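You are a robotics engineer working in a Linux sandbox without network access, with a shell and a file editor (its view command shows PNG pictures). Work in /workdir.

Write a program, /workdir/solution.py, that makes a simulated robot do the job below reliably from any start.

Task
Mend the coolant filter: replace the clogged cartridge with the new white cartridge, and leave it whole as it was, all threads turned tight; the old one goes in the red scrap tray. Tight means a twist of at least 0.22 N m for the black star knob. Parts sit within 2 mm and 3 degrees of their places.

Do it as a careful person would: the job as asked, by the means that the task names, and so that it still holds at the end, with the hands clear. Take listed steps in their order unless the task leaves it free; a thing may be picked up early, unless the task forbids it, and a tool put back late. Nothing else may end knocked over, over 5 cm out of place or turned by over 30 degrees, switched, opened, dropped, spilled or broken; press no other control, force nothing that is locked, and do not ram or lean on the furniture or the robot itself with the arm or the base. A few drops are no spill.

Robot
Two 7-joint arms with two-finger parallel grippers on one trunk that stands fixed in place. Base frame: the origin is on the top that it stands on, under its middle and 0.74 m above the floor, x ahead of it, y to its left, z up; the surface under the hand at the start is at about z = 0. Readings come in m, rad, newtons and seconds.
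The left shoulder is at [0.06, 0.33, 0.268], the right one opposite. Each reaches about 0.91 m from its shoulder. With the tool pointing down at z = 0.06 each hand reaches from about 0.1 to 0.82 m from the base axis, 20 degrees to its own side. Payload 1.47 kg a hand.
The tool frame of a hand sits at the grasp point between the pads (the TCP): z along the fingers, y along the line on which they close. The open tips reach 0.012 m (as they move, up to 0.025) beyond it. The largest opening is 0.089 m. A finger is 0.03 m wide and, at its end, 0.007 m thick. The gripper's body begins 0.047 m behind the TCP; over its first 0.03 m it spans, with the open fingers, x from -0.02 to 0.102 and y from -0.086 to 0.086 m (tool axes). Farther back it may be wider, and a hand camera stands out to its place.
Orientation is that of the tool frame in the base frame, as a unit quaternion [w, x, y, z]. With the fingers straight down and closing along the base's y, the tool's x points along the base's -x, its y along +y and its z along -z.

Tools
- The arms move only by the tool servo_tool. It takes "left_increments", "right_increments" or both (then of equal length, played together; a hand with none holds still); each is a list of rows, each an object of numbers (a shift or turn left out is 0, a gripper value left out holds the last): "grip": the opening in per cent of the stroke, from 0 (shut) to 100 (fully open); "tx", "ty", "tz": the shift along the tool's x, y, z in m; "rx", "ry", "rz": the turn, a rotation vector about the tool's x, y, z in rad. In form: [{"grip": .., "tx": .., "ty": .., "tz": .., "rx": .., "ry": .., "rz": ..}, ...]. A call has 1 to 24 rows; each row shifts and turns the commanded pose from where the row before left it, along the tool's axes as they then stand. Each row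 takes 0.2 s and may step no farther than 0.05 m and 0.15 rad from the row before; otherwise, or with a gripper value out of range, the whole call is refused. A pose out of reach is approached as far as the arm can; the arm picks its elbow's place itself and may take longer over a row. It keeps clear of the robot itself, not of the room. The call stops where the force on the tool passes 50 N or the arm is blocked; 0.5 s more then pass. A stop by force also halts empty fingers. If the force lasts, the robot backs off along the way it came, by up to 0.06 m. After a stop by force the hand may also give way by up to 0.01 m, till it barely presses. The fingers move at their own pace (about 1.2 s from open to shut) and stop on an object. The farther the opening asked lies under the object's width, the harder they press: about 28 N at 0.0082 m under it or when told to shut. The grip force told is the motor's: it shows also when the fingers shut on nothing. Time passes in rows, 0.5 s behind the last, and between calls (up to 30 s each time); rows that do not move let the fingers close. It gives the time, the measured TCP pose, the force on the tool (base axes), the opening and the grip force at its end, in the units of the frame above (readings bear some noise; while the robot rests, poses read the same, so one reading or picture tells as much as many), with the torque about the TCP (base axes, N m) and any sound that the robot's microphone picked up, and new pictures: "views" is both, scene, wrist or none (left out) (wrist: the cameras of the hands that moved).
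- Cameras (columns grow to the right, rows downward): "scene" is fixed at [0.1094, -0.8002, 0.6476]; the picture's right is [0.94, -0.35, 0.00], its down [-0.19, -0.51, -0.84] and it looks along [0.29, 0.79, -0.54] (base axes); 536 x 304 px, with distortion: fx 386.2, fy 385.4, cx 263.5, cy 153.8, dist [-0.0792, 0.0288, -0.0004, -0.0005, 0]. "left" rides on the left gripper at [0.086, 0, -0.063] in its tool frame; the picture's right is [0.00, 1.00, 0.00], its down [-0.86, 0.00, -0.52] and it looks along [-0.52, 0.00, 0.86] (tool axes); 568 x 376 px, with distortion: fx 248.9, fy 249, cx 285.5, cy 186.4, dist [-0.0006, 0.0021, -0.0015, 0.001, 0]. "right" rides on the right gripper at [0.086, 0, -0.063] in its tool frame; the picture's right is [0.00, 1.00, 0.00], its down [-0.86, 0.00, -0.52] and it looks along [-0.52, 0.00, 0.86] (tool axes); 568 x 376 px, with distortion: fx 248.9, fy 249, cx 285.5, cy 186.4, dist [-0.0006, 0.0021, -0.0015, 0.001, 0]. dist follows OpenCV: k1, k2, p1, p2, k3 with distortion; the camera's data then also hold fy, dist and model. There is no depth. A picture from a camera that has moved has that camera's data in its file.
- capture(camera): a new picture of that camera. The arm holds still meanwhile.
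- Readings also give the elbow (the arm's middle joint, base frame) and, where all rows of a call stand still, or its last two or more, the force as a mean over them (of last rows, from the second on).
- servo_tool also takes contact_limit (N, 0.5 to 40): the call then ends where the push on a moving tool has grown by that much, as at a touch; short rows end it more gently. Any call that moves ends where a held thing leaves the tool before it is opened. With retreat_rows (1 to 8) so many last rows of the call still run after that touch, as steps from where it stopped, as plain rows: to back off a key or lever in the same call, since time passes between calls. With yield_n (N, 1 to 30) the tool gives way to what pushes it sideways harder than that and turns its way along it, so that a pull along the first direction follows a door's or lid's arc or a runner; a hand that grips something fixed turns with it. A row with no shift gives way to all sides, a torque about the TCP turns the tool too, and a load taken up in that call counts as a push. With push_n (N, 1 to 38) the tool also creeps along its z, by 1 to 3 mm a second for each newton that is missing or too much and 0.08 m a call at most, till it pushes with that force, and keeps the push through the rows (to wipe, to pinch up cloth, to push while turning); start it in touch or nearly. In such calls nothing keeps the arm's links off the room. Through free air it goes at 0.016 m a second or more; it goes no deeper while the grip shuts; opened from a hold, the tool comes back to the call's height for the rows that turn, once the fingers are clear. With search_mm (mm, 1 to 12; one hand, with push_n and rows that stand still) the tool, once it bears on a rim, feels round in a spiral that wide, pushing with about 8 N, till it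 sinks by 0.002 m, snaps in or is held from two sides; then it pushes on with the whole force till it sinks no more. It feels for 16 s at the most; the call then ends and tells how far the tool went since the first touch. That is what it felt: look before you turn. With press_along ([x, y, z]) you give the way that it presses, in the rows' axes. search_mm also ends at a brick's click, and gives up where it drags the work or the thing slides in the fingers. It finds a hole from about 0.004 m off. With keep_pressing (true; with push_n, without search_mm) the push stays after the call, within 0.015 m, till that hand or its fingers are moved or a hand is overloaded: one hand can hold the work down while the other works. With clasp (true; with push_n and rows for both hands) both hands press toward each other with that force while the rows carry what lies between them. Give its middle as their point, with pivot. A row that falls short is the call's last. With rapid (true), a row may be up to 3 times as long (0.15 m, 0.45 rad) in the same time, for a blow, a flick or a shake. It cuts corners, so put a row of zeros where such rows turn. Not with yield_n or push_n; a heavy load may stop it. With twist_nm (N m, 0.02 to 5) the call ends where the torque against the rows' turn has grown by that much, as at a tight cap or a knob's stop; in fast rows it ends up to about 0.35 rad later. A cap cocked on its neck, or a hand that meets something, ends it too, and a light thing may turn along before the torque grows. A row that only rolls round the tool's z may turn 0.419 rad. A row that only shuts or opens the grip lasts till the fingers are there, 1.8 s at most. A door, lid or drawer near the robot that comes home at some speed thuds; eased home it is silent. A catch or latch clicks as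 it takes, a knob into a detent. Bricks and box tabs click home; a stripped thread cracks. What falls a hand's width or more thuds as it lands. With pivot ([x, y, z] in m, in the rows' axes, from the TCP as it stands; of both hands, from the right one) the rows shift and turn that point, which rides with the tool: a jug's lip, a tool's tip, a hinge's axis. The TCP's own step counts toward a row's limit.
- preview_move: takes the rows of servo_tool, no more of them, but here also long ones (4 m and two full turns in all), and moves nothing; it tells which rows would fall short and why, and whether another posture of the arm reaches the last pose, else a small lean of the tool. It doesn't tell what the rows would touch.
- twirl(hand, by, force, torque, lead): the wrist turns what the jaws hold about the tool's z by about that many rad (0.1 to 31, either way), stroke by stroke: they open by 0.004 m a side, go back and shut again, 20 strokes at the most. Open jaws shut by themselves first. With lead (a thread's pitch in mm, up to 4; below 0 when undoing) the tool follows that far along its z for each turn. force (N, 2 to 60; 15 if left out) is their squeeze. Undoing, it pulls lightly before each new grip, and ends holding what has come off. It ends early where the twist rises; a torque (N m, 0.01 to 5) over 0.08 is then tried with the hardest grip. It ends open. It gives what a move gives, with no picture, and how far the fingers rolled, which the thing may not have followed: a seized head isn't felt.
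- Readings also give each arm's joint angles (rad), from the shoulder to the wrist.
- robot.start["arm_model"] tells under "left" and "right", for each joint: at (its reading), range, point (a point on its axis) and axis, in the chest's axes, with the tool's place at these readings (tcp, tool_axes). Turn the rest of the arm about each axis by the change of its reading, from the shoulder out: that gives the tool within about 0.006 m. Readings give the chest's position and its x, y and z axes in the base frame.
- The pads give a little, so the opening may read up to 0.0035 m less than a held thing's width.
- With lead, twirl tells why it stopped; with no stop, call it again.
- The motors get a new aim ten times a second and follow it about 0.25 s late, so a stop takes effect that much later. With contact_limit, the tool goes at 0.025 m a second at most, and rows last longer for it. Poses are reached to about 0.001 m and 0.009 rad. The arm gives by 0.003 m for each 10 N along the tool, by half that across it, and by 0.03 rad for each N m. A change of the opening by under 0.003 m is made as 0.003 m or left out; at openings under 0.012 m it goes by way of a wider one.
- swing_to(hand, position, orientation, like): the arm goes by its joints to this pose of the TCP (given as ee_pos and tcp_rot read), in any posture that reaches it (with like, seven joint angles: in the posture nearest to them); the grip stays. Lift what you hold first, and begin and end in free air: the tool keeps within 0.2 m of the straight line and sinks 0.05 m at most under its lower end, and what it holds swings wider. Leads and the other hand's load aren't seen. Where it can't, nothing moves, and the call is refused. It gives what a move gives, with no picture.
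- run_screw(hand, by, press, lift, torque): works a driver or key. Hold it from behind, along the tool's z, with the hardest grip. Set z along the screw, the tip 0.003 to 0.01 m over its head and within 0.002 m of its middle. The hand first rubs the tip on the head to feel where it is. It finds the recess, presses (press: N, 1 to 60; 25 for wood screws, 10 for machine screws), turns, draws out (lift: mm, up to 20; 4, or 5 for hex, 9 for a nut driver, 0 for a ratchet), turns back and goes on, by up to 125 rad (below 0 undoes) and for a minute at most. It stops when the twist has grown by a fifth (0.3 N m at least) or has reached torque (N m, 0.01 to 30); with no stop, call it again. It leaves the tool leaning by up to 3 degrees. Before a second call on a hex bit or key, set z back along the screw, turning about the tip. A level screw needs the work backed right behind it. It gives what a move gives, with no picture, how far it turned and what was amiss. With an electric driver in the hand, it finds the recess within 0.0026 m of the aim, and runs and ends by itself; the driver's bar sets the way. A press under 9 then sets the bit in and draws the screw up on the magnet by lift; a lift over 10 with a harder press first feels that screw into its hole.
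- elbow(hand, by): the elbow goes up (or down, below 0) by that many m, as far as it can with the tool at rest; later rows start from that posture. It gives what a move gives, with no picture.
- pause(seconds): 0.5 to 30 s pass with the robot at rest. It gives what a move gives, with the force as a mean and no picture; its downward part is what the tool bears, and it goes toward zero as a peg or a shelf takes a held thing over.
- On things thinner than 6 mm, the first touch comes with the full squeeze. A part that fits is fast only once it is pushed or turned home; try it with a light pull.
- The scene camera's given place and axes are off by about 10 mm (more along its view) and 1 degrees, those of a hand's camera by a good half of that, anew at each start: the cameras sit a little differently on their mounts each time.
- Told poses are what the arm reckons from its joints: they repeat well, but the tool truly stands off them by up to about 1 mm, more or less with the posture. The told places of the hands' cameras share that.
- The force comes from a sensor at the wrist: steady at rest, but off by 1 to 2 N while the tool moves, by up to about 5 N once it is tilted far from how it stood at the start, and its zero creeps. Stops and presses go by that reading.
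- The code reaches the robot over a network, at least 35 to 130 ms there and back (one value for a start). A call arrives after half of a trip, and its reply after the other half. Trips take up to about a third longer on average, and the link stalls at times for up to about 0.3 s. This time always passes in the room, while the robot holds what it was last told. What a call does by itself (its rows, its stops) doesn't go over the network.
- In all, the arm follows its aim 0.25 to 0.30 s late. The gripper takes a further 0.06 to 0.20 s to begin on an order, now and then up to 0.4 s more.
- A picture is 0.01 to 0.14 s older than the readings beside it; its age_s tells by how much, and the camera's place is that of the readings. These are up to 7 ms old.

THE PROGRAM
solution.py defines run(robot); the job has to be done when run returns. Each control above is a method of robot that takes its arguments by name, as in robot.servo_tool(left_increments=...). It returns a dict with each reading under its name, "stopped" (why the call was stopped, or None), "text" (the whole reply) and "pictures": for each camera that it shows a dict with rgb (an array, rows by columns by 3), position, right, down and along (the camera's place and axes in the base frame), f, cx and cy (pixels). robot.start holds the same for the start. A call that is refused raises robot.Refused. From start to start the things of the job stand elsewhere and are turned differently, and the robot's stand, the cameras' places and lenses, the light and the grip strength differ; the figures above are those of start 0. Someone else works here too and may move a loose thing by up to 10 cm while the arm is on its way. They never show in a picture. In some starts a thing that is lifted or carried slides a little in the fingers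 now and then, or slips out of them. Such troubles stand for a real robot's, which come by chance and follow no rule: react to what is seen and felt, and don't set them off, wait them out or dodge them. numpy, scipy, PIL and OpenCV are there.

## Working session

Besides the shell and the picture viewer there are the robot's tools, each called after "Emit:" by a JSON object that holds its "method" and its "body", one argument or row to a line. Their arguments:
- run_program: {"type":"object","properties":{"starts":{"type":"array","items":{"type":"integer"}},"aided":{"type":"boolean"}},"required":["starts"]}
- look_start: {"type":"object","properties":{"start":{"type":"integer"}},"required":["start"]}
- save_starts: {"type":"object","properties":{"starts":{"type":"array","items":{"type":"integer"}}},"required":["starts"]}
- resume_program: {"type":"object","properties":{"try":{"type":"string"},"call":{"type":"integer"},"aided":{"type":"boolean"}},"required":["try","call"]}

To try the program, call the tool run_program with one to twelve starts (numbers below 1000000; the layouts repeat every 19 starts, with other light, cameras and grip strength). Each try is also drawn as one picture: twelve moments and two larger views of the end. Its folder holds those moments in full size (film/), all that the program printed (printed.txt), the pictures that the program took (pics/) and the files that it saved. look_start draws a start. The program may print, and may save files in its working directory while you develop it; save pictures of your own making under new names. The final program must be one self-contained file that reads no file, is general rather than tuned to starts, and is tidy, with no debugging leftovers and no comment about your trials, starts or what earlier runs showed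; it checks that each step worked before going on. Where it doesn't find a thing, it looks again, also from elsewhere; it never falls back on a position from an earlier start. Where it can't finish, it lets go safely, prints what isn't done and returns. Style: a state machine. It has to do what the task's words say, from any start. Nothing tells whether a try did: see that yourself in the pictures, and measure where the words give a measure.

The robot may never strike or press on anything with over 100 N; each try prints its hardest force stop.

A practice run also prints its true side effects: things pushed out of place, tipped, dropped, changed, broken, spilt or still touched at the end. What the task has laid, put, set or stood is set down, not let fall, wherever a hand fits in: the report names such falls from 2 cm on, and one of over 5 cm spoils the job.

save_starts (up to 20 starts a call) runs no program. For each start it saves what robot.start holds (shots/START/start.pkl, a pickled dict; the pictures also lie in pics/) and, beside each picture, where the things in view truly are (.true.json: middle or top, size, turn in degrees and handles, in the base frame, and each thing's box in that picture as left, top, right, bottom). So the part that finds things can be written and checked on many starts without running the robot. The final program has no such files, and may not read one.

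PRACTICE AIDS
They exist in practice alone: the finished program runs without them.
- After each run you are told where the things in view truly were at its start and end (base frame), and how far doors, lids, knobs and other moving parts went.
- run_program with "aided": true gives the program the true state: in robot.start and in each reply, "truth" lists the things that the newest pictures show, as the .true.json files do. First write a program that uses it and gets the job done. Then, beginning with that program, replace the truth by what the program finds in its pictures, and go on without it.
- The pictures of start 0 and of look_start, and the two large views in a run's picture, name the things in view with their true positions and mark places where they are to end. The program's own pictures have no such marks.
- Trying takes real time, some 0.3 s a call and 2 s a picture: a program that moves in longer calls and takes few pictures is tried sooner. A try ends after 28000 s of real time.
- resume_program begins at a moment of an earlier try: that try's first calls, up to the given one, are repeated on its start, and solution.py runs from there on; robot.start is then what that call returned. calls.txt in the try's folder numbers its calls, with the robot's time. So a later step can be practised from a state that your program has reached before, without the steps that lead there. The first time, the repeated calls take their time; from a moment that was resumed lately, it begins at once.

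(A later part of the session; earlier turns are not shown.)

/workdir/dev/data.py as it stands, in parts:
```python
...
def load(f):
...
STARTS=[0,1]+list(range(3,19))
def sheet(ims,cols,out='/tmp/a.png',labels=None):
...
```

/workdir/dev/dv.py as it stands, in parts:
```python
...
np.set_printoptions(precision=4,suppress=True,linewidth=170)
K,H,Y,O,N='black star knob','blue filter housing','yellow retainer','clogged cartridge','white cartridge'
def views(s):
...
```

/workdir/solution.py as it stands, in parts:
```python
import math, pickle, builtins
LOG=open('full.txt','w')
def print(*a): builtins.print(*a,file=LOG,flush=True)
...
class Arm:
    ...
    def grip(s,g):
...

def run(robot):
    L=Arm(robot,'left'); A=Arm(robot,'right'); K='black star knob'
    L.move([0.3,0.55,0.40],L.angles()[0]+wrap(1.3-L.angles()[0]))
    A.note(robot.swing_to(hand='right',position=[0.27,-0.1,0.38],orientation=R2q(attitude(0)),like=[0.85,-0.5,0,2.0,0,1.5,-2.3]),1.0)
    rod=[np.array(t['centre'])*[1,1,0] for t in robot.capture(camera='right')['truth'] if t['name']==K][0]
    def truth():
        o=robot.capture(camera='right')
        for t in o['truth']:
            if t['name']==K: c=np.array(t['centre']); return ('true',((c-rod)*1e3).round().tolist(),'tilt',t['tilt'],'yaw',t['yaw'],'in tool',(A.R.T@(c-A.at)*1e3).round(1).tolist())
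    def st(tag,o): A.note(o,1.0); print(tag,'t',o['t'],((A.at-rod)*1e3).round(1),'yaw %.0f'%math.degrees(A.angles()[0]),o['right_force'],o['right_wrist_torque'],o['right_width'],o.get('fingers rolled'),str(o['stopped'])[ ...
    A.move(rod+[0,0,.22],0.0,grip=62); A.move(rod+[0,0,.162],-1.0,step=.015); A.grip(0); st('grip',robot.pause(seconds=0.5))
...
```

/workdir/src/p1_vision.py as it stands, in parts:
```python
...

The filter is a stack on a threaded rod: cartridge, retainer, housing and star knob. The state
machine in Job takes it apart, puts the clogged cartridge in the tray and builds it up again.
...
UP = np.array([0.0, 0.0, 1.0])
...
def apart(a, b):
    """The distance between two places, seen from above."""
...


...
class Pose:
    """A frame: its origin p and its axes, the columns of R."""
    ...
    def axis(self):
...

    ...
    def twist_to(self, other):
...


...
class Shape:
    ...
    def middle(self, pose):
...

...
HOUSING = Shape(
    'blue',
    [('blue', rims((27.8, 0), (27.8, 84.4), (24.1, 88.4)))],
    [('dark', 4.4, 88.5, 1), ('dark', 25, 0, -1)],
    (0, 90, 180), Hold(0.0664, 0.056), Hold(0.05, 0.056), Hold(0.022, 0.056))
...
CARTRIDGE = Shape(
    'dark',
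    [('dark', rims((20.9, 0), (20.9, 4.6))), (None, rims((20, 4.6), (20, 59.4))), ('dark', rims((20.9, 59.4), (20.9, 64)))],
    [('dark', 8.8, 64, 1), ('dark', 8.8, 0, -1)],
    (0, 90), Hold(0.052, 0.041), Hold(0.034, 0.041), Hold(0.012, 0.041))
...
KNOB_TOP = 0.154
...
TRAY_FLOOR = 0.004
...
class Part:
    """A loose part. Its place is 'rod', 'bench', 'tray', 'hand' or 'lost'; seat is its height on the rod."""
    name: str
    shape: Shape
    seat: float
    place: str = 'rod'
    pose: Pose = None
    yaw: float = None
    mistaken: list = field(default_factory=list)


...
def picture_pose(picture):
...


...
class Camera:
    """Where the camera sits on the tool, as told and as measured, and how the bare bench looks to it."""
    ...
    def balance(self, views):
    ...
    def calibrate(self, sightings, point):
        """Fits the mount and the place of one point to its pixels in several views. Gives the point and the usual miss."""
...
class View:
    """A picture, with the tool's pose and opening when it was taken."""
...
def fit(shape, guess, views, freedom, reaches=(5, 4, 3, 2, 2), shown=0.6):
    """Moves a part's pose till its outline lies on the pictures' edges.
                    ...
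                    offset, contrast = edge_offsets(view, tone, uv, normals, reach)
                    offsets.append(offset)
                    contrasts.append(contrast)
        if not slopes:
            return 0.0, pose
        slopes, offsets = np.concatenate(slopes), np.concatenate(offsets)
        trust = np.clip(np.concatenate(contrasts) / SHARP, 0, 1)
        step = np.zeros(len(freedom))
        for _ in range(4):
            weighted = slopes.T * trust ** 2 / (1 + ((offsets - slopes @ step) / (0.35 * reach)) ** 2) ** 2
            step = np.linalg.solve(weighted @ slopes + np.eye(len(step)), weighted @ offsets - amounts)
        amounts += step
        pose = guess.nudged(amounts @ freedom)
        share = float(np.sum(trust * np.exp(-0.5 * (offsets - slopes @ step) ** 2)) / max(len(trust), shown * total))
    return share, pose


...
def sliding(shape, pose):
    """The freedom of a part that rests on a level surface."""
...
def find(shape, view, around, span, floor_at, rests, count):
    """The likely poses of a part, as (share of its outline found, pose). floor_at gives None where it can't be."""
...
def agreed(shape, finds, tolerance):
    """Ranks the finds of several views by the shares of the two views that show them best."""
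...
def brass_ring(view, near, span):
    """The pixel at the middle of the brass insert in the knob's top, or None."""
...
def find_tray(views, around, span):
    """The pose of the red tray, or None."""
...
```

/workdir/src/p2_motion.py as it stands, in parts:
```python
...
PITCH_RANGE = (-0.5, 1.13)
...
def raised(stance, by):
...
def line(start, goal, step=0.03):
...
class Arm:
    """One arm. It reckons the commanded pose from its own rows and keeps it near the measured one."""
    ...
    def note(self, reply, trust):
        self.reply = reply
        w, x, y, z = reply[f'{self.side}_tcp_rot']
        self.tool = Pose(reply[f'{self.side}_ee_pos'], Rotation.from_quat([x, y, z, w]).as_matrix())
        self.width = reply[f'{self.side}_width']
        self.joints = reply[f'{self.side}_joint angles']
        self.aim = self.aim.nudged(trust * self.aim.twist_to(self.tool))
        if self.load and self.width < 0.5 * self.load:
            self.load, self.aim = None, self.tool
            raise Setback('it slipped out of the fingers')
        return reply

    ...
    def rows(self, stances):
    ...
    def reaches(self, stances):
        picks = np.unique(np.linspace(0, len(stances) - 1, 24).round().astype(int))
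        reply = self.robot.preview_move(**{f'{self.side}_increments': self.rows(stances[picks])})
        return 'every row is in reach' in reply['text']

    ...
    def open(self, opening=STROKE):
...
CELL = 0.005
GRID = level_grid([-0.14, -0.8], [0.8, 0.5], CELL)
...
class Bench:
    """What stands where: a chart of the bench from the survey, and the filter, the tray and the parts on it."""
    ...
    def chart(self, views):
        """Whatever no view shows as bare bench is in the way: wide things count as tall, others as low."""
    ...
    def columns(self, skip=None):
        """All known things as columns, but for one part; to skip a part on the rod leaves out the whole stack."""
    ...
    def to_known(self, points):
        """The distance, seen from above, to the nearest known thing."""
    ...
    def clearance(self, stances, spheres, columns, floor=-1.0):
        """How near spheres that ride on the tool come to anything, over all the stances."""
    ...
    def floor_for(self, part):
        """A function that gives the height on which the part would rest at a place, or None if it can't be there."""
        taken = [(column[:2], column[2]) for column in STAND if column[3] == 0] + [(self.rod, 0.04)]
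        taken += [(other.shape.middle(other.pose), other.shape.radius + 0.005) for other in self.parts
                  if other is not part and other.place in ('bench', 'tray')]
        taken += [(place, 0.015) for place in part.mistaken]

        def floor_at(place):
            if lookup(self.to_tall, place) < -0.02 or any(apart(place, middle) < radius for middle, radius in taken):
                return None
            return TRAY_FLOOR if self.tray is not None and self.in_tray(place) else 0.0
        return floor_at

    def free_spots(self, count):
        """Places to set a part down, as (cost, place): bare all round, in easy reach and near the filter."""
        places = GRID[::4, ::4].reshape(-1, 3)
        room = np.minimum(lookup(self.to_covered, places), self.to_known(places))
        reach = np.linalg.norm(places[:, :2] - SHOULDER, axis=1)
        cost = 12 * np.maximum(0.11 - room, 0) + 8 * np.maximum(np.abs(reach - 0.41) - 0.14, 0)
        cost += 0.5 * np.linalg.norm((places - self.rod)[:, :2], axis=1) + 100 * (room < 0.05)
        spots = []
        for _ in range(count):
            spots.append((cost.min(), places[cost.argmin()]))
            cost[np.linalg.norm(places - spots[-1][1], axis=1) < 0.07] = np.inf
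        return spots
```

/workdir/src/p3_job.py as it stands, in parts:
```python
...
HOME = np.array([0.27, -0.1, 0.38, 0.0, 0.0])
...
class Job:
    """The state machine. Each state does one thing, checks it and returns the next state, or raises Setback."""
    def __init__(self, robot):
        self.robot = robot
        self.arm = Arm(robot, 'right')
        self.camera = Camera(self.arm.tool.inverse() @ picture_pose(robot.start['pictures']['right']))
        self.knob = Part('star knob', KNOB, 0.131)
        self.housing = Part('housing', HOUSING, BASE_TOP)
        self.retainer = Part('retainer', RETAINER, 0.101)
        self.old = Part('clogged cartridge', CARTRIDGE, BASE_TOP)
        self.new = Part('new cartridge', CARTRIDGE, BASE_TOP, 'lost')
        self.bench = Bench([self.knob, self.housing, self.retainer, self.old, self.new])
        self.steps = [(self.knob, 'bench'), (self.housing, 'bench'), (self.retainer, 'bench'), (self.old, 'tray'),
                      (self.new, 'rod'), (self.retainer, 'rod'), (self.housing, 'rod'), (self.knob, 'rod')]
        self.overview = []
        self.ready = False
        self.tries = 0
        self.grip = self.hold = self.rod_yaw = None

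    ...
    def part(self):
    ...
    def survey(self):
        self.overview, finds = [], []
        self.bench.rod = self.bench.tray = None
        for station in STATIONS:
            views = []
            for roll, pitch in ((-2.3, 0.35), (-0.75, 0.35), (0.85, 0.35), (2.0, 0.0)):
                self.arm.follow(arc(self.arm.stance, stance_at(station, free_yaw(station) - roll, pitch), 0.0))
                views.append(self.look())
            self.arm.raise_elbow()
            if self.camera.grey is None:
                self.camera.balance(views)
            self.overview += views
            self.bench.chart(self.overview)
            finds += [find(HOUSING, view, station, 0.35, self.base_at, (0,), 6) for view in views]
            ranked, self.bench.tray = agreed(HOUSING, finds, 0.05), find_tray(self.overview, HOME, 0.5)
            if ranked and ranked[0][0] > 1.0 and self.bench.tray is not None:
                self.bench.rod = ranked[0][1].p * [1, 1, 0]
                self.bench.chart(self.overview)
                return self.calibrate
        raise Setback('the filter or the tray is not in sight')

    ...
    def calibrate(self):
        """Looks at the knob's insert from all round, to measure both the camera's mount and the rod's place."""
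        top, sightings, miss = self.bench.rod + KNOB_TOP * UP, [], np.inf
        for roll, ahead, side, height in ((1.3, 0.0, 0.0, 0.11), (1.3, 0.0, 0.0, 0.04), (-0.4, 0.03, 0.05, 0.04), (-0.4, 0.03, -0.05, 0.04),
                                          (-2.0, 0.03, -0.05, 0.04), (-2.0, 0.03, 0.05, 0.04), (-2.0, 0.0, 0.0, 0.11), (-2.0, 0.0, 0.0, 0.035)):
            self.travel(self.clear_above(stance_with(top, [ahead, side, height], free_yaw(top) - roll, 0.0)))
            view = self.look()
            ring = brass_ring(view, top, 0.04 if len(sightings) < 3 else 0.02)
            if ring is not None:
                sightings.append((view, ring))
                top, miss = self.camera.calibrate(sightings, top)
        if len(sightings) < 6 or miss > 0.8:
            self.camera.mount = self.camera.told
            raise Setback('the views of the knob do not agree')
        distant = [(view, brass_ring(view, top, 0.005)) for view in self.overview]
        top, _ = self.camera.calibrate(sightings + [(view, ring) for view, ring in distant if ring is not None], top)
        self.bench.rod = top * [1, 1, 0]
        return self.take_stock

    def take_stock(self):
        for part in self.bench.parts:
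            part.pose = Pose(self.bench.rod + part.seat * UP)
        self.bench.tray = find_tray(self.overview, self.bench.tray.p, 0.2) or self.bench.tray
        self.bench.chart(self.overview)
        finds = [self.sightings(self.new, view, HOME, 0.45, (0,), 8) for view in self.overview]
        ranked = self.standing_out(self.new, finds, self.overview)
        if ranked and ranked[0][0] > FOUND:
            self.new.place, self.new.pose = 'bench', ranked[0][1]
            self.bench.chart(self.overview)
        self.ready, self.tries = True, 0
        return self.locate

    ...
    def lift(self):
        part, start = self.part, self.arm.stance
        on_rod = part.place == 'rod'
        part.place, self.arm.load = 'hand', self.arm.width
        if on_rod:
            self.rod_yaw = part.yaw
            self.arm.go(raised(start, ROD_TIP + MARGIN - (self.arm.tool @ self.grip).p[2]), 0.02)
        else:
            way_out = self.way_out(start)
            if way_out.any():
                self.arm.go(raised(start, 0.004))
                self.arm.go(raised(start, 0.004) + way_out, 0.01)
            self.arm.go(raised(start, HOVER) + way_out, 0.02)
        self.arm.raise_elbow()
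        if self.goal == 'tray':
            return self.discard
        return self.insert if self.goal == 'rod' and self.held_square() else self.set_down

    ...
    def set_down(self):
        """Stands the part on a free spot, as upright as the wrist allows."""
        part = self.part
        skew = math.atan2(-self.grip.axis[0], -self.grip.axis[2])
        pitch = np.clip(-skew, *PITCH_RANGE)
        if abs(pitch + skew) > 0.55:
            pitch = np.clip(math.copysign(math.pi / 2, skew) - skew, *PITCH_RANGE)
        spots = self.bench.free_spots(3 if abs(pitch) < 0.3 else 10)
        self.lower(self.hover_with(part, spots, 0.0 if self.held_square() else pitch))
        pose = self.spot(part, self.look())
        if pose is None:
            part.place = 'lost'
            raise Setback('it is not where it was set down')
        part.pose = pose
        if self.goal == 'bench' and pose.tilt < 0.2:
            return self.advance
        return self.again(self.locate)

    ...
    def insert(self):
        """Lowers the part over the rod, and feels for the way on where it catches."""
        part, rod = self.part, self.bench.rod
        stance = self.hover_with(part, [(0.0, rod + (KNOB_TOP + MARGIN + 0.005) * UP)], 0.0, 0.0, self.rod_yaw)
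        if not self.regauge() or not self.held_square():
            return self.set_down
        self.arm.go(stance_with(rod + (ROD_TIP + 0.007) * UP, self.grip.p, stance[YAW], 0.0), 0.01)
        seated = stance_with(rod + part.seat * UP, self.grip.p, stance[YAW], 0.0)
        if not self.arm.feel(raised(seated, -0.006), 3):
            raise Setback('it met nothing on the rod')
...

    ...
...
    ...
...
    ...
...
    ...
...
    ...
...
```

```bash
        part.place, part.pose, self.arm.load = 'rod', Pose(rod + part.seat * UP), None
        return self.tighten if part is self.knob else self.check_seat

    def check_seat(self):
        part = self.part
        self.let_go()
        pose = self.on_rod(part, self.look())
        if pose is None or pose.p[2] > part.seat + 0.0025:
            raise Setback('it does not sit in its place')
        return self.advance

    def tighten(self):
        for _ in range(5):
            if self.arm.twirl(by=31, lead=PITCH_MM, torque=TIGHT):
                break
        self.let_go()
        self.arm.raise_elbow()
        return self.check_knob

    def check_knob(self):
        """Sees that the knob is down on the housing, then turns it on until the wrist has twice felt it tight."""
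        knob = self.knob
        knob.yaw = self.rod_yaw
        self.hover_over(knob)
        pose = self.on_rod(knob, self.look())
        if pose is None or pose.p[2] > knob.seat + 0.003:
            raise Setback('it is not down on the housing')
        knob.pose = Pose(self.bench.rod + knob.seat * UP, pose.R)
        self.reach_round(knob)
        self.pinch(knob)
        felt = 0
        for _ in range(16):
            self.arm.go(self.arm.stance - [0, 0, 0, 0.035, 0])
            felt += self.arm.rest()['right_wrist_torque'][2] >= TIGHT
            if felt == 2:
                self.let_go()
                return self.advance
        return self.again(self.tighten)

    def advance(self):
        self.steps.pop(0)
        self.tries = 0
        return self.locate if self.steps else self.finish

    def finish(self):
        self.arm.go(at_height(self.arm.stance, HOME[2]))
        print('Done: the new cartridge is in, the knob is tight and the clogged cartridge is in the tray.')

    # ------------------------------------------------------------------------ when a step fails

    def recover(self):
        """Gets the hand into free air, and works out where the part has to be taken up again."""
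        part = self.part
        if not self.ready:
            return self.prepare
        if part.place == 'hand' and self.arm.load is None:
            part.pose = self.arm.tool @ self.grip
            part.place = 'lost'
            if apart(part.pose.p, self.bench.rod) < 0.01:
                part.place, part.pose = 'rod', Pose(self.bench.rod + part.seat * UP)
        elif part.place != 'hand' and self.hold and 0.005 < self.arm.width < self.hold.width + 0.01:
            self.arm.open(self.hold.width + SPARE)
        self.rise()
        return self.set_down if part.place == 'hand' else self.locate

    def reset_posture(self):
        state = self.recover()
        self.go_home()
        return state

    def give_up(self):
        """Sets down what the hand holds, gets clear and tells what is left to do."""
        for act in (self.put_aside, self.arm.open, self.rise):
            try:
                act()
            except (Setback, self.robot.Refused) as trouble:
                print(f'While letting go: {trouble}')
        places = {'bench': 'off the filter', 'tray': 'into the tray', 'rod': 'onto the filter'}
        print('Not done: ' + ', '.join(f'{part.name} {places[goal]}' for part, goal in self.steps) + ', knob tightened.')

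    def put_aside(self):
        if self.arm.load:
            try:
                self.rise()
                self.set_down()
            finally:
                if self.arm.load:
                    self.arm.feel(at_height(self.arm.stance, 0.0), 3)

    # ------------------------------------------------------------------------ seeing

    def look(self):
        picture = self.arm.rest(views='wrist')['pictures']['right']
        tool = Pose(self.arm.tool.p, picture_pose(picture).R @ self.camera.told.R.T)
        return View(self.camera, picture, tool, self.arm.width)

    def look_for_tray(self):
        tray = find_tray([self.look()], self.bench.tray.p, 0.25)
        if tray is None:
            self.travel(self.clear_above(at_height(self.arm.stance, HOME[2]) + [0, 0, 0, 0, 0.35]))
            tray = find_tray([self.look()], self.bench.tray.p, 0.4)
        if tray is None:
            raise Setback('the tray is not in sight')
        return tray

    def sightings(self, part, view, around, span, rests, count):
        found = find(part.shape, view, around[:3], span, self.bench.floor_for(part), rests, count)
        if part.shape is CARTRIDGE:
            found = [(share, pose) for share, pose in found if is_clogged(view, pose) in (None, part is self.old)]
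        return found

    @staticmethod
    def standing_out(part, finds, views):
        """Ranks the finds, without those where some view shows bare bench."""
        return [(score, pose) for score, pose in agreed(part.shape, finds, 0.012)
                if all(view.shows_bare(pose.outer(part.shape.points)).mean() < 0.6 for view in views)]

    def spot(self, part, view):
        """The part's pose in a close view, at or near its last place, or None."""
        if part.place == 'rod':
            return self.on_rod(part, view)
        share, pose = fit(part.shape, part.pose, [view], sliding(part.shape, part.pose))
        if apart(pose.p, part.pose.p) < 0.004:
            share += 0.08
        others = self.sightings(part, view, part.shape.middle(part.pose), 0.15, part.shape.rests, 3)
        share, pose = best_first([(share, pose)] + others)[0]
        return pose if share > FOUND else None

    def on_rod(self, part, view):
        """The part's pose if it is on the rod, seated or higher up, or None."""
        shape = part.shape if part.shape.star else replace(part.shape, marks=[])
        guesses = [Pose(self.bench.rod + (part.seat + up) * UP, turn(UP * spin))
                   for up in (0.0, 0.004, 0.008, 0.012) for spin in (np.arange(3) * LOBE / 3 if shape.star else [0.0])]
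        shifts = [0.0002 * view.tool.R[:, 0], 0.0005 * view.tool.R[:, 1], 0.004 * UP]
        share, pose = best_first(fit(shape, guess, [view], about(guess.p, guess, shifts, [0.3 * UP])) for guess in guesses)[0]
        return pose if share > 0.5 else None

    def regauge(self):
        """Measures anew how the part sits in the fingers, in which it may have slid. Tells whether it was seen there."""
        view, shape = self.look(), self.part.shape
        guess, axes = view.tool @ self.grip, view.tool.R.T
        if not shape.star:
            shape = replace(shape, marks=[])
        freedom = about(guess.outer(UP * self.hold.height), guess, axes * [[0.0003], [0.0007], [0.004]], axes * [[0.005], [0.02], [0.2]])
        share, pose = best_first(fit(shape, guess.nudged(np.r_[slide * axes[2], 0, 0, 0]), [view], freedom, (8, 5, 3, 2, 2), 0.3)
                                 for slide in (0.0, 0.005))[0]
        if share > 0.4:
            self.grip = view.tool.inverse() @ pose
        return share > 0.4

    def held_square(self):
        return self.hold is self.part.shape.standing and self.grip.tilt > math.pi - 0.06

    def height_over_seat(self):
        return (self.arm.tool @ self.grip).p[2] - self.part.seat

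    # ------------------------------------------------------------------------ moving

    def body(self, opening):
        """The hand and what it holds, as spheres in the tool frame."""
        if not self.arm.load:
            return hand_spheres(opening)
        points = self.grip.outer(self.part.shape.points[::5])
        return np.vstack([hand_spheres(opening), np.c_[points, np.full(len(points), 0.002)]])

    def clear_above(self, stance):
        body, columns = self.body(self.arm.width), self.bench.columns()
        while stance[2] < HOME[2] and self.bench.clearance(stance[None], body, columns) < MARGIN:
            stance = raised(stance, 0.01)
        return stance

    def route(self, goal):
        """Legs that lead to a stance: up, over at the lowest height that is clear, and down."""
        start = self.arm.stance
        if apart(start, goal) < 0.02 and np.linalg.norm((goal - start)[YAW:]) < 0.4:
            return [line(start, goal, 0.02)]
        body, columns = self.body(self.arm.width), self.bench.columns()
        ways = []
        for z in np.arange(max(start[2], goal[2]), max(start[2], goal[2], 0.42) + 0.01, 0.02):
            for bow in (0.0, -0.05, 0.05):
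                over = arc(at_height(start, z), at_height(goal, z), bow)
                room = self.bench.clearance(np.vstack([at_height(start, z), over]), body, columns, floor=0.08)
                ways.append((min(room, MARGIN), over))
            if best_first(ways)[0][0] == MARGIN:
                break
        over = best_first(ways)[0][1]
        return [line(start, at_height(start, over[0, 2])), over, line(over[-1], goal)]

    def travel(self, goal):
        legs = self.route(goal)
        for leg in legs:
            if len(legs) == 1 or np.abs(leg[-1] - self.arm.stance).max() > 0.003:
                self.arm.follow(leg)
                if leg[-1, 2] > 0.12:
                    self.arm.raise_elbow()

    def hover(self, options, opening, height):
        """Takes the best of (cost, stance) that is clear and in reach, and goes to that height above it."""
        body, columns = self.body(opening), self.bench.columns(self.part)
        scored, failed = [], []
        for cost, stance in options:
            room = self.bench.clearance(line(raised(stance, 0.14), stance, 0.02), body, columns)
            if room > -0.03:
                scored.append((-cost - strain(stance) - 50 * max(MARGIN - room, 0), stance))
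        for _, stance in best_first(scored):
            if len(failed) < 25 and all(np.linalg.norm((stance - other) * [8, 8, 0, 1, 2]) > 0.45 for other in failed):
                if self.arm.reaches(np.vstack(self.route(raised(stance, height)) + [stance])):
                    self.travel(raised(stance, height))
                    return stance
                failed.append(stance)
        raise OutOfReach('there is no clear way to the place')

    def yaw_cost(self, yaw, wanted):
        return 0.0 if wanted is None else 0.15 * min(abs(wrap(yaw - wanted)), 1.5)

    def grasps(self, part):
        """The ways to take a part as it rests, as (cost, stance). They cost more the more the part must be regrasped."""
        shape, pose, hold = part.shape, part.pose, part.shape.hold(part.pose)
        pitches = (0.0, -0.26, 0.26, PITCH_RANGE[0], 0.5, 0.8, PITCH_RANGE[1])
        if hold is shape.lying:
            yaws = math.atan2(pose.axis[1], pose.axis[0]) + np.array([0, math.pi])
        elif hold is shape.standing and shape.star:
            yaws = math.atan2(pose.R[1, 0], pose.R[0, 0]) + np.arange(10) * LOBE / 2
        else:
            yaws = (part.yaw or 0.0) + ANGLES[::3]
        if hold is shape.standing:
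            pitches = pitches[:1] if part.place == 'rod' else pitches[:4]
        point = pose.outer(UP * hold.height)
        floor = pose.outer(shape.points)[:, 2].min()
        options = []
        for pitch in pitches:
            sink = 0.015 * abs(math.sin(pitch)) + 0.01 * math.cos(pitch)
            lack = max(0.0, 1 - (point[2] - floor - hold.ledge - 0.002) / sink)
            local = [-0.015 * lack * np.sign(pitch), 0, fingertip(hold.width) - 0.01 * (1 - lack)]
            for yaw in yaws:
                skew = wrap(math.atan2(pose.axis @ toward(yaw), pose.axis[2]) - pitch)
                left = 0.0 if self.goal == 'tray' else abs(skew + np.clip(-skew, *PITCH_RANGE))
                cost = left + 0.5 * lack + 0.15 * abs(pitch) + 0.4 * (hold is shape.standing and pitch != 0)
                options.append((cost + self.yaw_cost(yaw, part.yaw), stance_with(point, local, yaw, pitch)))
        return options

    def hover_over(self, part):
        if part.place == 'rod' and self.rod_yaw is not None:
            part.yaw = self.rod_yaw
        self.hold = part.shape.hold(part.pose)
        opening = min(self.hold.width + SPARE, STROKE)
        if abs(self.arm.width - opening) > 0.004:
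            self.arm.open(opening)
        stance = self.hover(self.grasps(part), opening, HOVER)
        part.yaw = stance[YAW]
        return stance

    def hover_with(self, part, spots, pitch, height=HOVER, yaw=None):
        """Carries the part to above one of the (cost, place) spots. Gives the stance at which it would touch."""
        R = attitudes(np.array([0, 0, 0, 0, pitch]))
        corners = np.array([[x, 0, fingertip(self.arm.width)] for x in (-0.015, 0.015)])
        lowest = (np.vstack([self.grip.outer(part.shape.points), corners]) @ R[2]).min()
        middle = part.shape.middle(self.grip)
        options = [(cost + self.yaw_cost(option, yaw), stance_with(place + (middle @ R[2] - lowest) * UP, middle, option, pitch))
                   for cost, place in spots for option in (yaw or 0.0) + ANGLES[::3]]
        stance = self.hover(options, self.hold.width + SPARE, height)
        part.yaw = stance[YAW]
        return stance

    def reach_round(self, part):
        if self.arm.feel(self.hover_over(part), 5, 0.005):
            raise Setback('the fingers met something on the way down')

    def pinch(self, part):
        self.arm.shut()
        if not -0.005 < self.arm.width - self.hold.width < 0.005:
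            part.yaw += 2.0
            raise Setback('the fingers did not close on it as they should')
        self.grip = self.arm.tool.inverse() @ part.pose
        self.grip.p[1] -= self.grip.outer(UP * self.hold.height)[1]

    def way_out(self, start):
        """The shift that a part needs, if any, to come out from under something before it is lifted."""
        body, columns = self.body(self.arm.width), self.bench.columns()
        shifts = [np.zeros(5)] + [np.r_[0.025 * spoke, 0, 0] for spoke in CIRCLE[::5]]
        rooms = [self.bench.clearance(line(raised(start, 0.03) + shift, raised(start, 0.12) + shift, 0.015), body, columns)
                 for shift in shifts]
        return shifts[0] if rooms[0] > 0.003 else shifts[int(np.argmax(rooms))]

    def lower(self, stance):
        """Lowers the part until it rests, and lets go."""
        part = self.part
        self.arm.go(raised(stance, HOVER))
        touched = self.arm.feel(raised(stance, -0.012), 3, 0.003)
        if not touched or self.arm.tool.p[2] > stance[2] + 0.018:
            self.bench.blocked.append(part.shape.middle(self.arm.tool @ self.grip))
            raise Setback('it did not come to rest where it should')
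        pose = self.arm.tool @ self.grip
        rest = min(np.radians(part.shape.rests), key=lambda tilt: abs(tilt - pose.tilt))
        middle = part.shape.middle(pose)
        heading = math.atan2(pose.axis[1], pose.axis[0]) if rest else math.atan2(pose.R[1, 0], pose.R[0, 0])
        part.place, part.pose = 'bench', part.shape.resting(middle, self.bench.floor_for(part)(middle) or 0.0, rest, heading)
        self.let_go()

    def let_go(self):
        self.arm.open(self.hold.width + SPARE)
        self.arm.go(raised(self.arm.stance, HOVER), 0.02)

    def rise(self):
        start = self.arm.stance
        self.arm.feel(at_height(start, max(start[2], 0.25)), 10, 0.005)

    def go_home(self):
        start = self.arm.stance
        self.arm.go(at_height(start, max(start[2], HOME[2] + 0.05 * bool(self.arm.load))))
        self.arm.swing(raised(HOME, 0.05 * bool(self.arm.load)), HOME_JOINTS)


def run(robot):
    Job(robot).run()
E
cat p1_vision.py p2_motion.py p3_job.py > ../dev/main.py; cd ../dev; python -c "import main"; wc -l main.py; python -m pyflakes main.py 2>&1 | head
```

```text
1382 main.py
python3.13: No module named pyflakes
```

```bash
cd /workdir/src && python - <<'E'
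import re
def sub(f,a,b,n=1):
    s=open(f).read(); assert s.count(a)>=1,(f,a); open(f,'w').write(s.replace(a,b) if n==0 else s.replace(a,b,n))
sub('p1_vision.py',"""    yaw: float = None
    mistaken: list = field(default_factory=list)""","""    yaw: float = None
    seat_yaw: float = None
    missed_at: list = field(default_factory=list)""")
sub('p2_motion.py',"taken += [(place, 0.015) for place in part.mistaken]","taken += [(place, 0.015) for place in part.missed_at if sum(apart(place, other) < 0.015 for other in part.missed_at) > 1]")
sub('p2_motion.py',"if self.load and self.width < 0.5 * self.load:","if self.load and (self.width < 0.5 * self.load or 'left the tool' in str(reply.get('stopped'))):")
f='p3_job.py'
sub(f,"self.grip = self.hold = self.rod_yaw = None","self.grip = self.hold = None")
sub(f,"""                part.yaw += 2.0
                part.place = 'lost'
""","""                part.missed_at.append(part.shape.middle(before))
                part.place, part.yaw = 'lost', part.yaw + 2.0
""")
sub(f,"self.rod_yaw = part.yaw","part.seat_yaw = part.yaw")
sub(f,"0.0, 0.0, self.rod_yaw)","0.0, 0.0, part.seat_yaw)")
sub(f,"knob.yaw = self.rod_yaw","knob.yaw = None")
sub(f,"""        if part.place == 'rod' and self.rod_yaw is not None:
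            part.yaw = self.rod_yaw
""","")
sub(f,"""        skew = math.atan2(-self.grip.axis[0], -self.grip.axis[2])
        pitch = np.clip(-skew, *PITCH_RANGE)
        if abs(pitch + skew) > 0.55:
            pitch = np.clip(math.copysign(math.pi / 2, skew) - skew, *PITCH_RANGE)
        spots = self.bench.free_spots(3 if abs(pitch) < 0.3 else 10)
        self.lower(self.hover_with(part, spots, 0.0 if self.held_square() else pitch))
""","""        standing, lying = self.landing_pitches()
        pitch = np.clip(standing, *PITCH_RANGE)
        if abs(pitch - standing) > 0.55:
            pitch = np.clip(lying, *PITCH_RANGE)
        self.lower(self.hover_with(part, self.bench.free_spots(3 if abs(pitch) < 0.3 else 10), pitch))
""")
sub(f,"""        for _ in range(4):
            stance = self.hover_with(part, [(0.0, bench.tray.p + TRAY_FLOOR * UP)], 0.0, 0.12)""","""        pitch = np.clip(min(self.landing_pitches(), key=abs), *PITCH_RANGE)
        for _ in range(4):
            stance = self.hover_with(part, [(0.0, bench.tray.p + TRAY_FLOOR * UP)], pitch, 0.12)""")
sub(f,"""    def height_over_seat(self):""","""    def landing_pitches(self):
        \"\"\"The pitches at which the held part would stand upright and would lie level.\"\"\"
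        skew = 0.0 if self.held_square() else math.atan2(-self.grip.axis[0], -self.grip.axis[2])
        return -skew, math.copysign(math.pi / 2, skew) - skew

    def height_over_seat(self):""")
E
cat > dbg.py <<'E'


# ---- dev only
import pickle, builtins, traceback, time
LOG = open('full.txt', 'w')
def print(*a):
    builtins.print(*a, file=LOG, flush=True)
    if not str(a[0]).startswith(' '): builtins.print(*a)
NAMES = {'star knob': 'black star knob', 'housing': 'blue filter housing', 'retainer': 'yellow retainer', 'clogged cartridge': 'clogged cartridge', 'new cartridge': 'white cartridge'}
SHOTS = []
np.set_printoptions(precision=4, suppress=True, linewidth=200)
def mm(x): return (np.asarray(x) * 1e3).round(1).tolist()
class Dev(Job):
    def __init__(s, robot):
        super().__init__(robot); s.state = ''; s.T = {}
        for n in 'prepare survey calibrate take_stock locate search grasp unscrew lift set_down discard insert check_seat tighten check_knob finish recover reset_posture give_up'.split():
            setattr(s, n, s.traced(n, getattr(s, n)))
    def traced(s, n, f):
        def g():
            s.state = n; t0 = time.process_time()
            try: return f()
            finally: print(' %-11s %-17s t %5.0f cpu %4.1f' % (n, s.part.name if s.steps else '', s.arm.reply['t'], time.process_time() - t0), s.arm.stance.round(3), 'w', s.arm.width, 'j', np.round(s.arm.joints, 1).tolist())
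        return g
    def look(s):
        v = super().look(); truth = s.arm.reply.get('truth', [])
        s.T.update({t['name']: t for t in truth}); s.seen = [t['name'] for t in truth]
        pic = dict(v.picture); pic['rgb'] = cv2.imencode('.png', pic['rgb'])[1]
        SHOTS.append(dict(state=s.state, part=s.part.name, pic=pic, tool=(v.tool.p, v.tool.R), opening=v.opening, truth=truth, t=s.arm.reply['t'],
                          pose=None if s.part.pose is None else (s.part.pose.p, s.part.pose.R), grip=None if s.grip is None else (s.grip.p, s.grip.R)))
        return v
    def err(s, part, pose):
        t = s.T.get(NAMES[part.name])
        if pose is None: return 'NONE' + ('' if t is None else ' true %s tilt %s' % (t['centre'], t['tilt']))
        out = '%s tilt %.1f' % (part.shape.middle(pose).round(3), math.degrees(pose.tilt))
        return out if t is None else out + ' err %s true tilt %s%s' % (mm(part.shape.middle(pose) - t['centre']), t['tilt'], '' if t['name'] in s.seen else ' UNSEEN')
    def spot(s, part, view):
        p = super().spot(part, view)
        if part.place != 'rod': print('    spot #%d' % (len(SHOTS) - 1), s.err(part, p), '' if p is None else 'share %.2f' % fit(part.shape, p, [view], sliding(part.shape, p), (2, 2))[0])
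        return p
    def on_rod(s, part, view):
        p = super().on_rod(part, view); print('    on_rod #%d' % (len(SHOTS) - 1), s.err(part, p), '' if p is None else 'over seat %.1f' % ((p.p[2] - part.seat) * 1e3)); return p
    def regauge(s):
        g = s.grip; ok = super().regauge()
        print('    regauge #%d' % (len(SHOTS) - 1), ok, 'slide', mm(s.grip.p - g.p), s.err(s.part, s.arm.tool @ s.grip), 'over seat %.1f' % (s.height_over_seat() * 1e3)); return ok
    def height_over_seat(s):
        h = super().height_over_seat(); print('      gap %.1f' % (h * 1e3), 'foot off', mm(((s.arm.tool @ s.grip).p - s.bench.rod)[:2])); return h
    def look_for_tray(s):
        p = super().look_for_tray(); t = s.T.get('red scrap tray'); print('    tray #%d' % (len(SHOTS) - 1), p.p, t and t['centre']); return p
    def take_stock(s):
        r = super().take_stock(); k = s.T.get('black star knob'); t = s.T.get('red scrap tray'); s.seen = list(s.T)
        print('    rod', s.bench.rod, k and mm(s.bench.rod[:2] - k['centre'][:2]), 'mount', s.camera.told.twist_to(s.camera.mount), 'tray', s.bench.tray.p, t and t['centre'], 'new', s.new.place, s.err(s.new, s.new.pose))
        return r
    def standing_out(s, part, finds, views):
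        r = Job.standing_out(part, finds, views); print('    ranked', [('%.2f' % q, part.shape.middle(p).round(3).tolist(), round(math.degrees(p.tilt))) for q, p in r[:1] + [e for e in r if apart(e[1].p, r[0][1].p) > .03][:2]]); return r
    def hover(s, options, opening, height):
        st = super().hover(options, opening, height)
        print('      hover', st.round(3), 'room %.0f' % (1e3 * s.bench.clearance(line(raised(st, 0.14), st, 0.02), s.body(opening), s.bench.columns(s.part)))); return st
_reaches = Arm.reaches
def reaches(s, stances):
    picks = np.unique(np.linspace(0, len(stances) - 1, 24).round().astype(int))
    text = s.robot.preview_move(**{f'{s.side}_increments': s.rows(stances[picks])})['text']
    ok = 'every row is in reach' in text
    if not ok: print('      no reach', stances[-1].round(2), text[-200:].replace('\n', ' '))
    return ok
Arm.reaches = reaches
_twirl = Arm.twirl
def twirl(s, **k):
    r = _twirl(s, **k); print('      twirl', s.tool.p, s.reply['fingers rolled'], r); return r
Arm.twirl = twirl
_rest = Arm.rest
def rest(s, **k):
    r = _rest(s, **k)
    if not k: print('      torque', r['right_wrist_torque'])
    return r
Arm.rest = rest
def run(robot):
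    job = (Trial if 'Trial' in globals() else Dev)(robot)
    try: job.run()
    except Exception: print('CRASH', traceback.format_exc())
    finally:
        c = job.camera
        pickle.dump(dict(shots=SHOTS, told=(c.told.p, c.told.R), mount=(c.mount.p, c.mount.R), grey=c.grey, rod=job.bench.rod), open('log.pkl', 'wb'))
E
cat > build.sh <<'E'
#!/bin/sh
cd /workdir/src
cat p1_vision.py p2_motion.py p3_job.py > ../dev/main.py
cat ../dev/main.py "$@" > ../solution.py
cd ..; python -c "import ast;ast.parse(open('solution.py').read())"; wc -l solution.py
E
chmod +x build.sh; ./build.sh; wc -l p*.py
cd ../dev; cat > t1.py <<'E'
import sys,time
from main import *
from data import run as load_run, STARTS, sheet
import pickle
np.set_printoptions(precision=4,suppress=True,linewidth=170)
ims=[]
SS=STARTS[int(sys.argv[1])::2]
for s in SS:
    L=load_run(s); S,C=0.5165,0.8563
    cam=Camera(Pose([0.086, 0.0, -0.063], np.array([[0, -C, -S], [1, 0, 0], [0, -S, C]])))
    V=[]
    for r in L[:11]:
        V.append(View(cam,r['pic'],Pose(r['state']['right_ee_pos'],picture_pose(r['pic']).R@cam.told.R.T),r['state']['right_width']))
    T={}
    for r in L[:4]: T.update({t['name']:t for t in r['truth']})
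    t0=time.time()
    job=Job.__new__(Job); job.camera=cam
    job.old=Part('o',CARTRIDGE,.042); job.new=Part('n',CARTRIDGE,.042,'lost'); job.bench=Bench([job.old,job.new]); job.overview=V[:4]
    cam.balance(V[:4]); job.bench.chart(V[:4])
    finds=[find(HOUSING,v,HOME[:3],.35,job.base_at,(0,),6) for v in V[:4]]
    ranked=agreed(HOUSING,finds,.05); job.bench.tray=find_tray(V[:4],HOME,.5)
    rod=np.array(T['black star knob']['centre'])*[1,1,0]
    far=[q for q,p in ranked if apart(p.p,rod)>.06]
    top=ranked[0][1].p*[1,1,0]+KNOB_TOP*UP; out='%2d housing %.2f (other %.2f) err %s'%(s,ranked[0][0],max(far,default=0),((top-rod)[:2]*1e3).round())
    sight=[]
    for v in V[4:9]:
        ring=brass_ring(v,top,.04 if len(sight)<3 else .02)
        if ring is not None: sight.append((v,ring)); top,miss=cam.calibrate(sight,top)
    d=[(v,brass_ring(v,top,.005)) for v in V[:4]]; d=[x for x in d if x[1] is not None]
    top2,miss2=cam.calibrate(sight+d,top)
    out+=' rings %d+%d miss %.2f %.2f rod %s %s'%(len(sight),len(d),miss,miss2,((top-rod)[:2]*1e3).round(1),((top2-rod)[:2]*1e3).round(1))
    job.bench.rod=top2*[1,1,0]
    _so=Job.standing_out; got=[]
    job.standing_out=lambda *a:(got.append(_so(*a)),got[-1])[1]
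    job.take_stock(); c=T['white cartridge']['centre']
    out+=' tray %s new %s %.2f (other %.2f) %.0fs'%(((job.bench.tray.p-T['red scrap tray']['centre'])[:2]*1e3).round(),((job.new.pose.p-c)[:2]*1e3).round(1),got[0][0][0],max([q for q,p in got[0] if apart(p.p,c)>.03],default=0),time.time()-t0)
    print(out,flush=True)
    b=job.bench; im=np.full(GRID.shape,150,np.uint8); im[b.to_covered==0]=(90,90,90); im[b.to_low==0]=(60,60,220); im[b.to_tall<=0]=(220,60,60); im[b.to_known(GRID)<=0]=(60,200,60)
    for _,p in b.free_spots(3): cv2.circle(im,tuple(np.round((p[:2]-GRID[0,0,:2])/CELL)[::-1].astype(int).tolist()),5,(255,255,255),-1)
    lf=T['leaflet']; box=cv2.boxPoints((tuple(lf['centre'][:2]),tuple(lf['size'][:2]),lf['yaw'])); cv2.polylines(im,[np.round((box-[-.14,-.8])/.005)[:,::-1].astype(np.int32)],True,(255,255,0))
    ims.append(cv2.resize(im[::-1,::-1],None,fx=1.4,fy=1.4,interpolation=0))
sheet(ims,5,'/tmp/m%s.png'%sys.argv[1],labels=SS)
E
(python t1.py 0 > /tmp/o0 2>&1 &) ; python t1.py 1 > /tmp/o1 2>&1; sleep 5; cat /tmp/o0 /tmp/o1; python -c "
import cv2,numpy as np; cv2.imwrite('/tmp/a.png',np.vstack([cv2.imread('/tmp/m%d.png'%i) for i in (0,1)]))"
```

```text
1386 solution.py
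  530 p1_vision.py
  277 p2_motion.py
  579 p3_job.py
 1386 total
 0 housing 1.25 (other 0.00) err [ 0. -1.] rings 5+4 miss 0.20 0.20 rod [0.1 0.1] [0.1 0.1] tray [1. 1.] new [-0.5  0.4] 1.71 (other 0.80) 2s
 3 housing 1.37 (other 0.26) err [1. 4.] rings 5+4 miss 0.16 0.16 rod [-0.5 -0.5] [-0.6 -0.5] tray [ 2. -2.] new [ 0.2 -2. ] 1.69 (other 0.76) 2s
 5 housing 1.36 (other 0.31) err [2. 1.] rings 5+4 miss 0.20 0.09 rod [-0.1  0. ] [-0.1  0. ] tray [ 2. -3.] new [3.1 7.9] 0.86 (other 0.84) 2s
Traceback (most recent call last):
  File "/workdir/dev/t1.py", line 36, in <module>
    out+=' tray %s new %s %.2f (other %.2f) %.0fs'%(((job.bench.tray.p-T['red scrap tray']['centre'])[:2]*1e3).round(),((job.new.pose.p-c)[:2]*1e3).round(1),got[0][0][0],max([q for q,p in got[0] if apart(p.p,c)>.03],default=0),time.time()-t0)
                                                                       ~^^^^^^^^^^^^^^^^^^
KeyError: 'red scrap tray'
```

```bash
cd /workdir/dev; sed -i "s/for r in L\[:4\]: T.update/for r in L[:9][::-1]: T.update/; s/T\['red scrap tray'\]\['centre'\]/T['scrap']['top']/; s/find(HOUSING,v,HOME/find(replace(HOUSING,marks=[]),v,HOME/" t1.py; sed -i 's/finds += \[find(HOUSING, view/finds += [find(replace(HOUSING, marks=[]), view/' ../src/p3_job.py; ../src/build.sh; (python t1.py 0 > /tmp/o0 2>&1 &) ; python t1.py 1 > /tmp/o1 2>&1; sleep 5; cat /tmp/o0 /tmp/o1; python -c "
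import cv2,numpy as np; cv2.imwrite('/tmp/a.png',np.vstack([cv2.imread('/tmp/m%d.png'%i) for i in (0,1)]))"
```

```text
1386 solution.py
 0 housing 1.47 (other 0.51) err [ 3. -0.] rings 5+4 miss 0.21 0.21 rod [0.1 0.1] [0.1 0.1] tray [1. 1.] new [-0.5  0.3] 1.71 (other 0.80) 2s
 3 housing 1.63 (other 0.30) err [-2.  1.] rings 5+4 miss 0.17 0.16 rod [-0.5 -0.5] [-0.6 -0.6] tray [ 2. -2.] new [ 0.2 -2. ] 1.69 (other 0.75) 2s
 5 housing 1.64 (other 0.53) err [2. 1.] rings 5+4 miss 0.20 0.08 rod [-0.1  0. ] [-0.1  0. ] tray [ 2. -3.] new [3.1 7.9] 0.85 (other 0.84) 2s
 7 housing 1.69 (other 0.20) err [-2. -0.] rings 5+4 miss 0.18 0.16 rod [ 0.3 -0. ] [ 0.3 -0. ] tray [ 2. -4.] new [ 0.6 -0.2] 1.76 (other 0.74) 2s
 9 housing 1.61 (other 0.62) err [-3. -2.] rings 5+4 miss 0.22 0.35 rod [0.2 0.8] [0.3 0.8] tray [-3.  1.] new [0.  1.1] 1.90 (other 0.45) 2s
11 housing 1.71 (other 0.51) err [-1.  3.] rings 5+4 miss 0.42 0.48 rod [-0.2  1.2] [-0.1  1.2] tray [0. 4.] new [-0.6  1.1] 1.80 (other 0.78) 2s
13 housing 1.28 (other 0.32) err [-2. -1.] rings 5+4 miss 0.26 0.25 rod [0.2 0.1] [0.2 0.1] tray [-2. -1.] new [ 0.  -0.1] 1.64 (other 0.76) 2s
15 housing 1.64 (other 0.27) err [2. 7.] rings 5+4 miss 0.31 0.16 rod [ 0.3 -0.1] [ 0.3 -0.1] tray [2. 0.] new [1.3 0.3] 1.78 (other 0.77) 2s
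17 housing 1.59 (other 0.63) err [1. 2.] rings 5+4 miss 0.31 0.23 rod [ 0.3 -0.3] [ 0.4 -0.4] tray [0. 0.] new [ 1.7 -1.4] 1.69 (other 0.77) 2s
 1 housing 1.63 (other 0.58) err [6. 8.] rings 5+4 miss 0.26 0.24 rod [ 0.  -0.1] [ 0. -0.] tray [ 1. -5.] new [0.5 0.4] 1.71 (other 0.69) 2s
 4 housing 1.55 (other 0.47) err [5. 3.] rings 5+4 miss 0.15 0.20 rod [-0.1  0.1] [-0.   0.1] tray [-1. -2.] new [0.4 0.9] 1.69 (other 0.80) 2s
 6 housing 1.63 (other 0.62) err [3. 6.] rings 5+4 miss 0.24 0.25 rod [0.2 0. ] [0.3 0. ] tray [-1.  0.] new [1.1 0. ] 1.82 (other 0.90) 2s
 8 housing 1.66 (other 0.63) err [-2.  6.] rings 5+4 miss 0.23 0.30 rod [-0.3  0.2] [-0.3  0.1] tray [ 1. -2.] new [ 0. -1.] 1.67 (other 0.90) 2s
10 housing 1.33 (other 0.64) err [-1.  0.] rings 5+4 miss 0.11 0.13 rod [0.1 0.1] [0.1 0.1] tray [-1. -3.] new [0.5 0. ] 1.63 (other 0.84) 2s
12 housing 1.71 (other 0.63) err [1. 1.] rings 5+4 miss 0.10 0.12 rod [0.1 0.1] [0.1 0.1] tray [ 2. -4.] new [ 0.  -0.1] 1.81 (other 0.46) 2s
14 housing 1.39 (other 0.66) err [2. 3.] rings 5+4 miss 0.29 0.27 rod [-0.   0.4] [-0.1  0.3] tray [1. 0.] new [-1.1 -0.2] 1.84 (other 0.79) 2s
16 housing 1.80 (other 0.36) err [4. 7.] rings 5+4 miss 0.18 0.12 rod [-0.  0.] [-0.  0.] tray [ 2. -3.] new [-0.  -0.5] 1.88 (other 0.83) 2s
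18 housing 1.70 (other 0.22) err [0. 7.] rings 5+4 miss 0.06 0.10 rod [ 0.3 -0. ] [ 0.3 -0. ] tray [ 0. -1.] new [ 0.  -0.4] 1.74 (other 0.64) 2s
```

View /tmp/a.png

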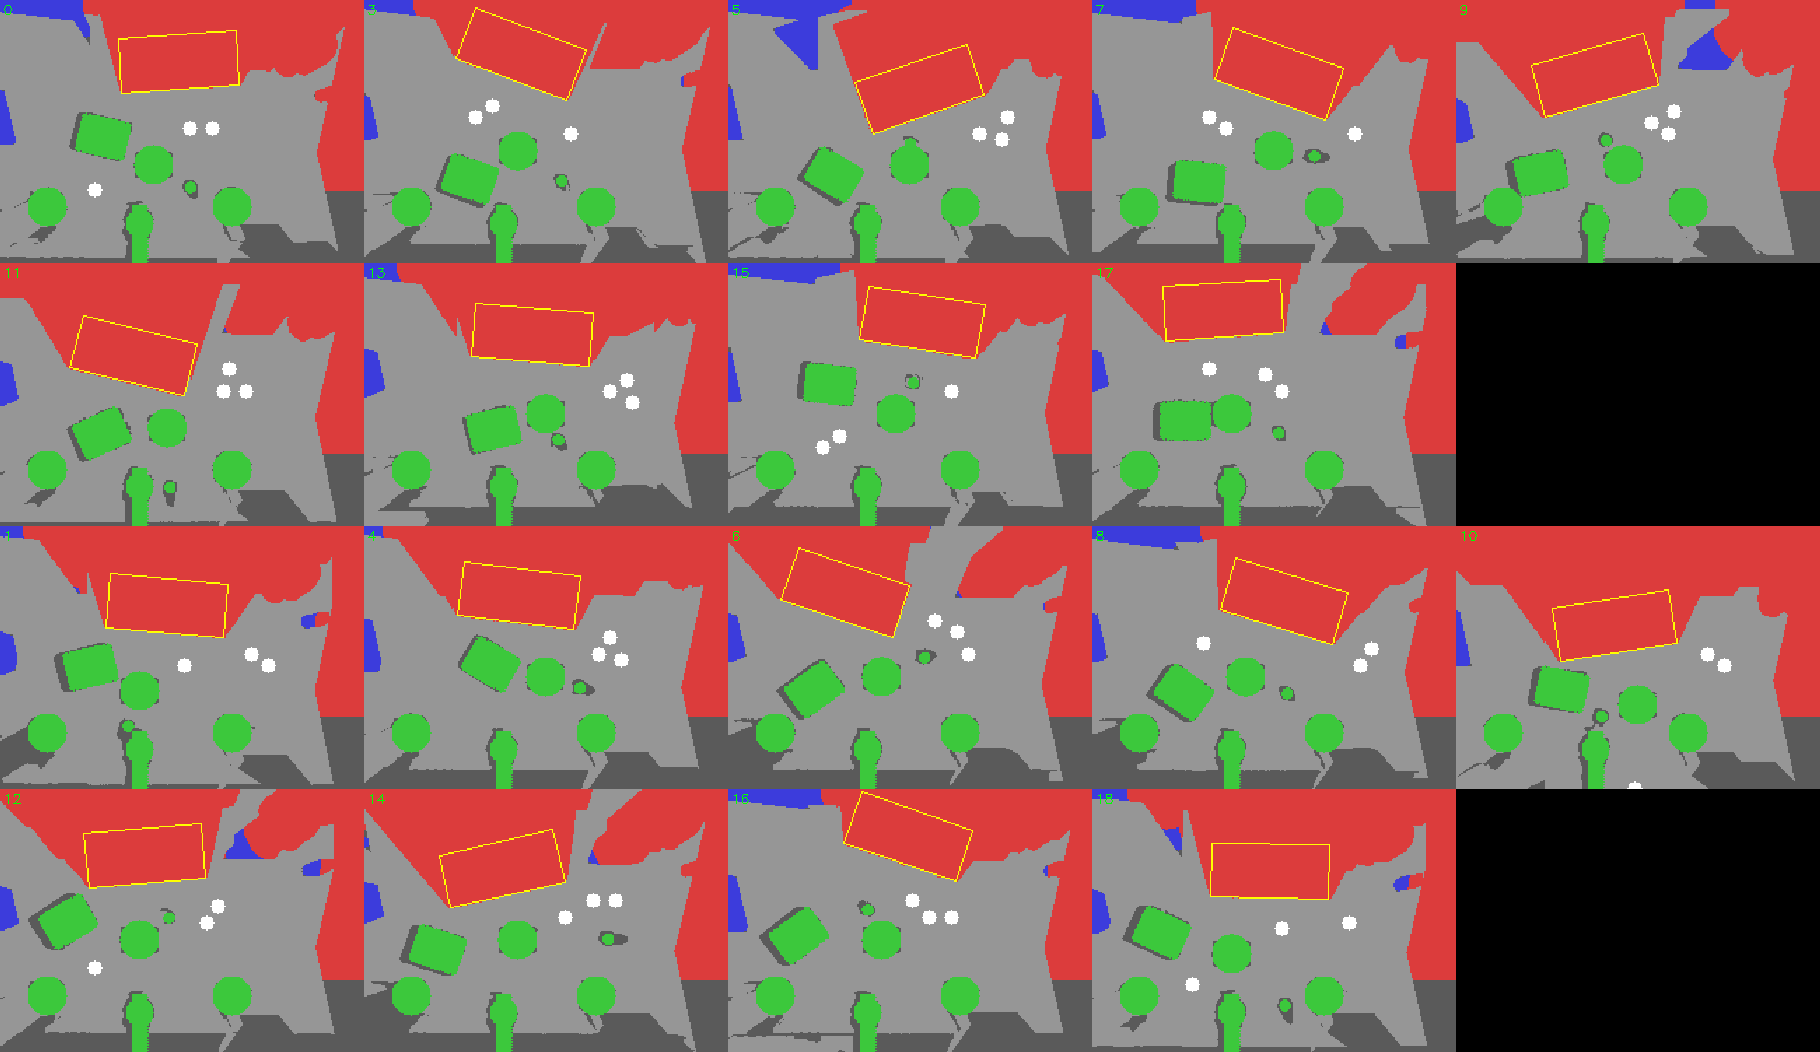

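```bash
cd /workdir/src && cat > /tmp/sub.py <<'E'
def sub(f,a,b,n=1):
    f='/workdir/src/'+f
    s=open(f).read(); assert s.count(a)>=1,(f,a); open(f,'w').write(s.replace(a,b) if n==0 else s.replace(a,b,n))
V,M,J='p1_vision.py','p2_motion.py','p3_job.py'
E
python - <<'E'
exec(open('/tmp/sub.py').read())
sub(M,"+ 100 * (room < 0.05)","+ 100 * ((room < 0.05) | (places[:, 0] < 0.18))")
sub(J,"self.overview = []\n","self.overview, self.closeups = [], []\n")
sub(J,"""        self.bench.rod = top * [1, 1, 0]
        return self.take_stock""","""        self.bench.rod, self.closeups = top * [1, 1, 0], [view for view, _ in sightings]
        return self.take_stock""")
sub(J,"""        finds = [self.sightings(self.new, view, HOME, 0.45, (0,), 8) for view in self.overview]
        ranked = self.standing_out(self.new, finds, self.overview)
""","""        views = self.overview + self.closeups
        ranked = self.standing_out(self.new, [self.sightings(self.new, view, HOME, 0.45, (0,), 8) for view in views], views)
""")
E
./build.sh dbg.py
```

```text
1468 solution.py
```

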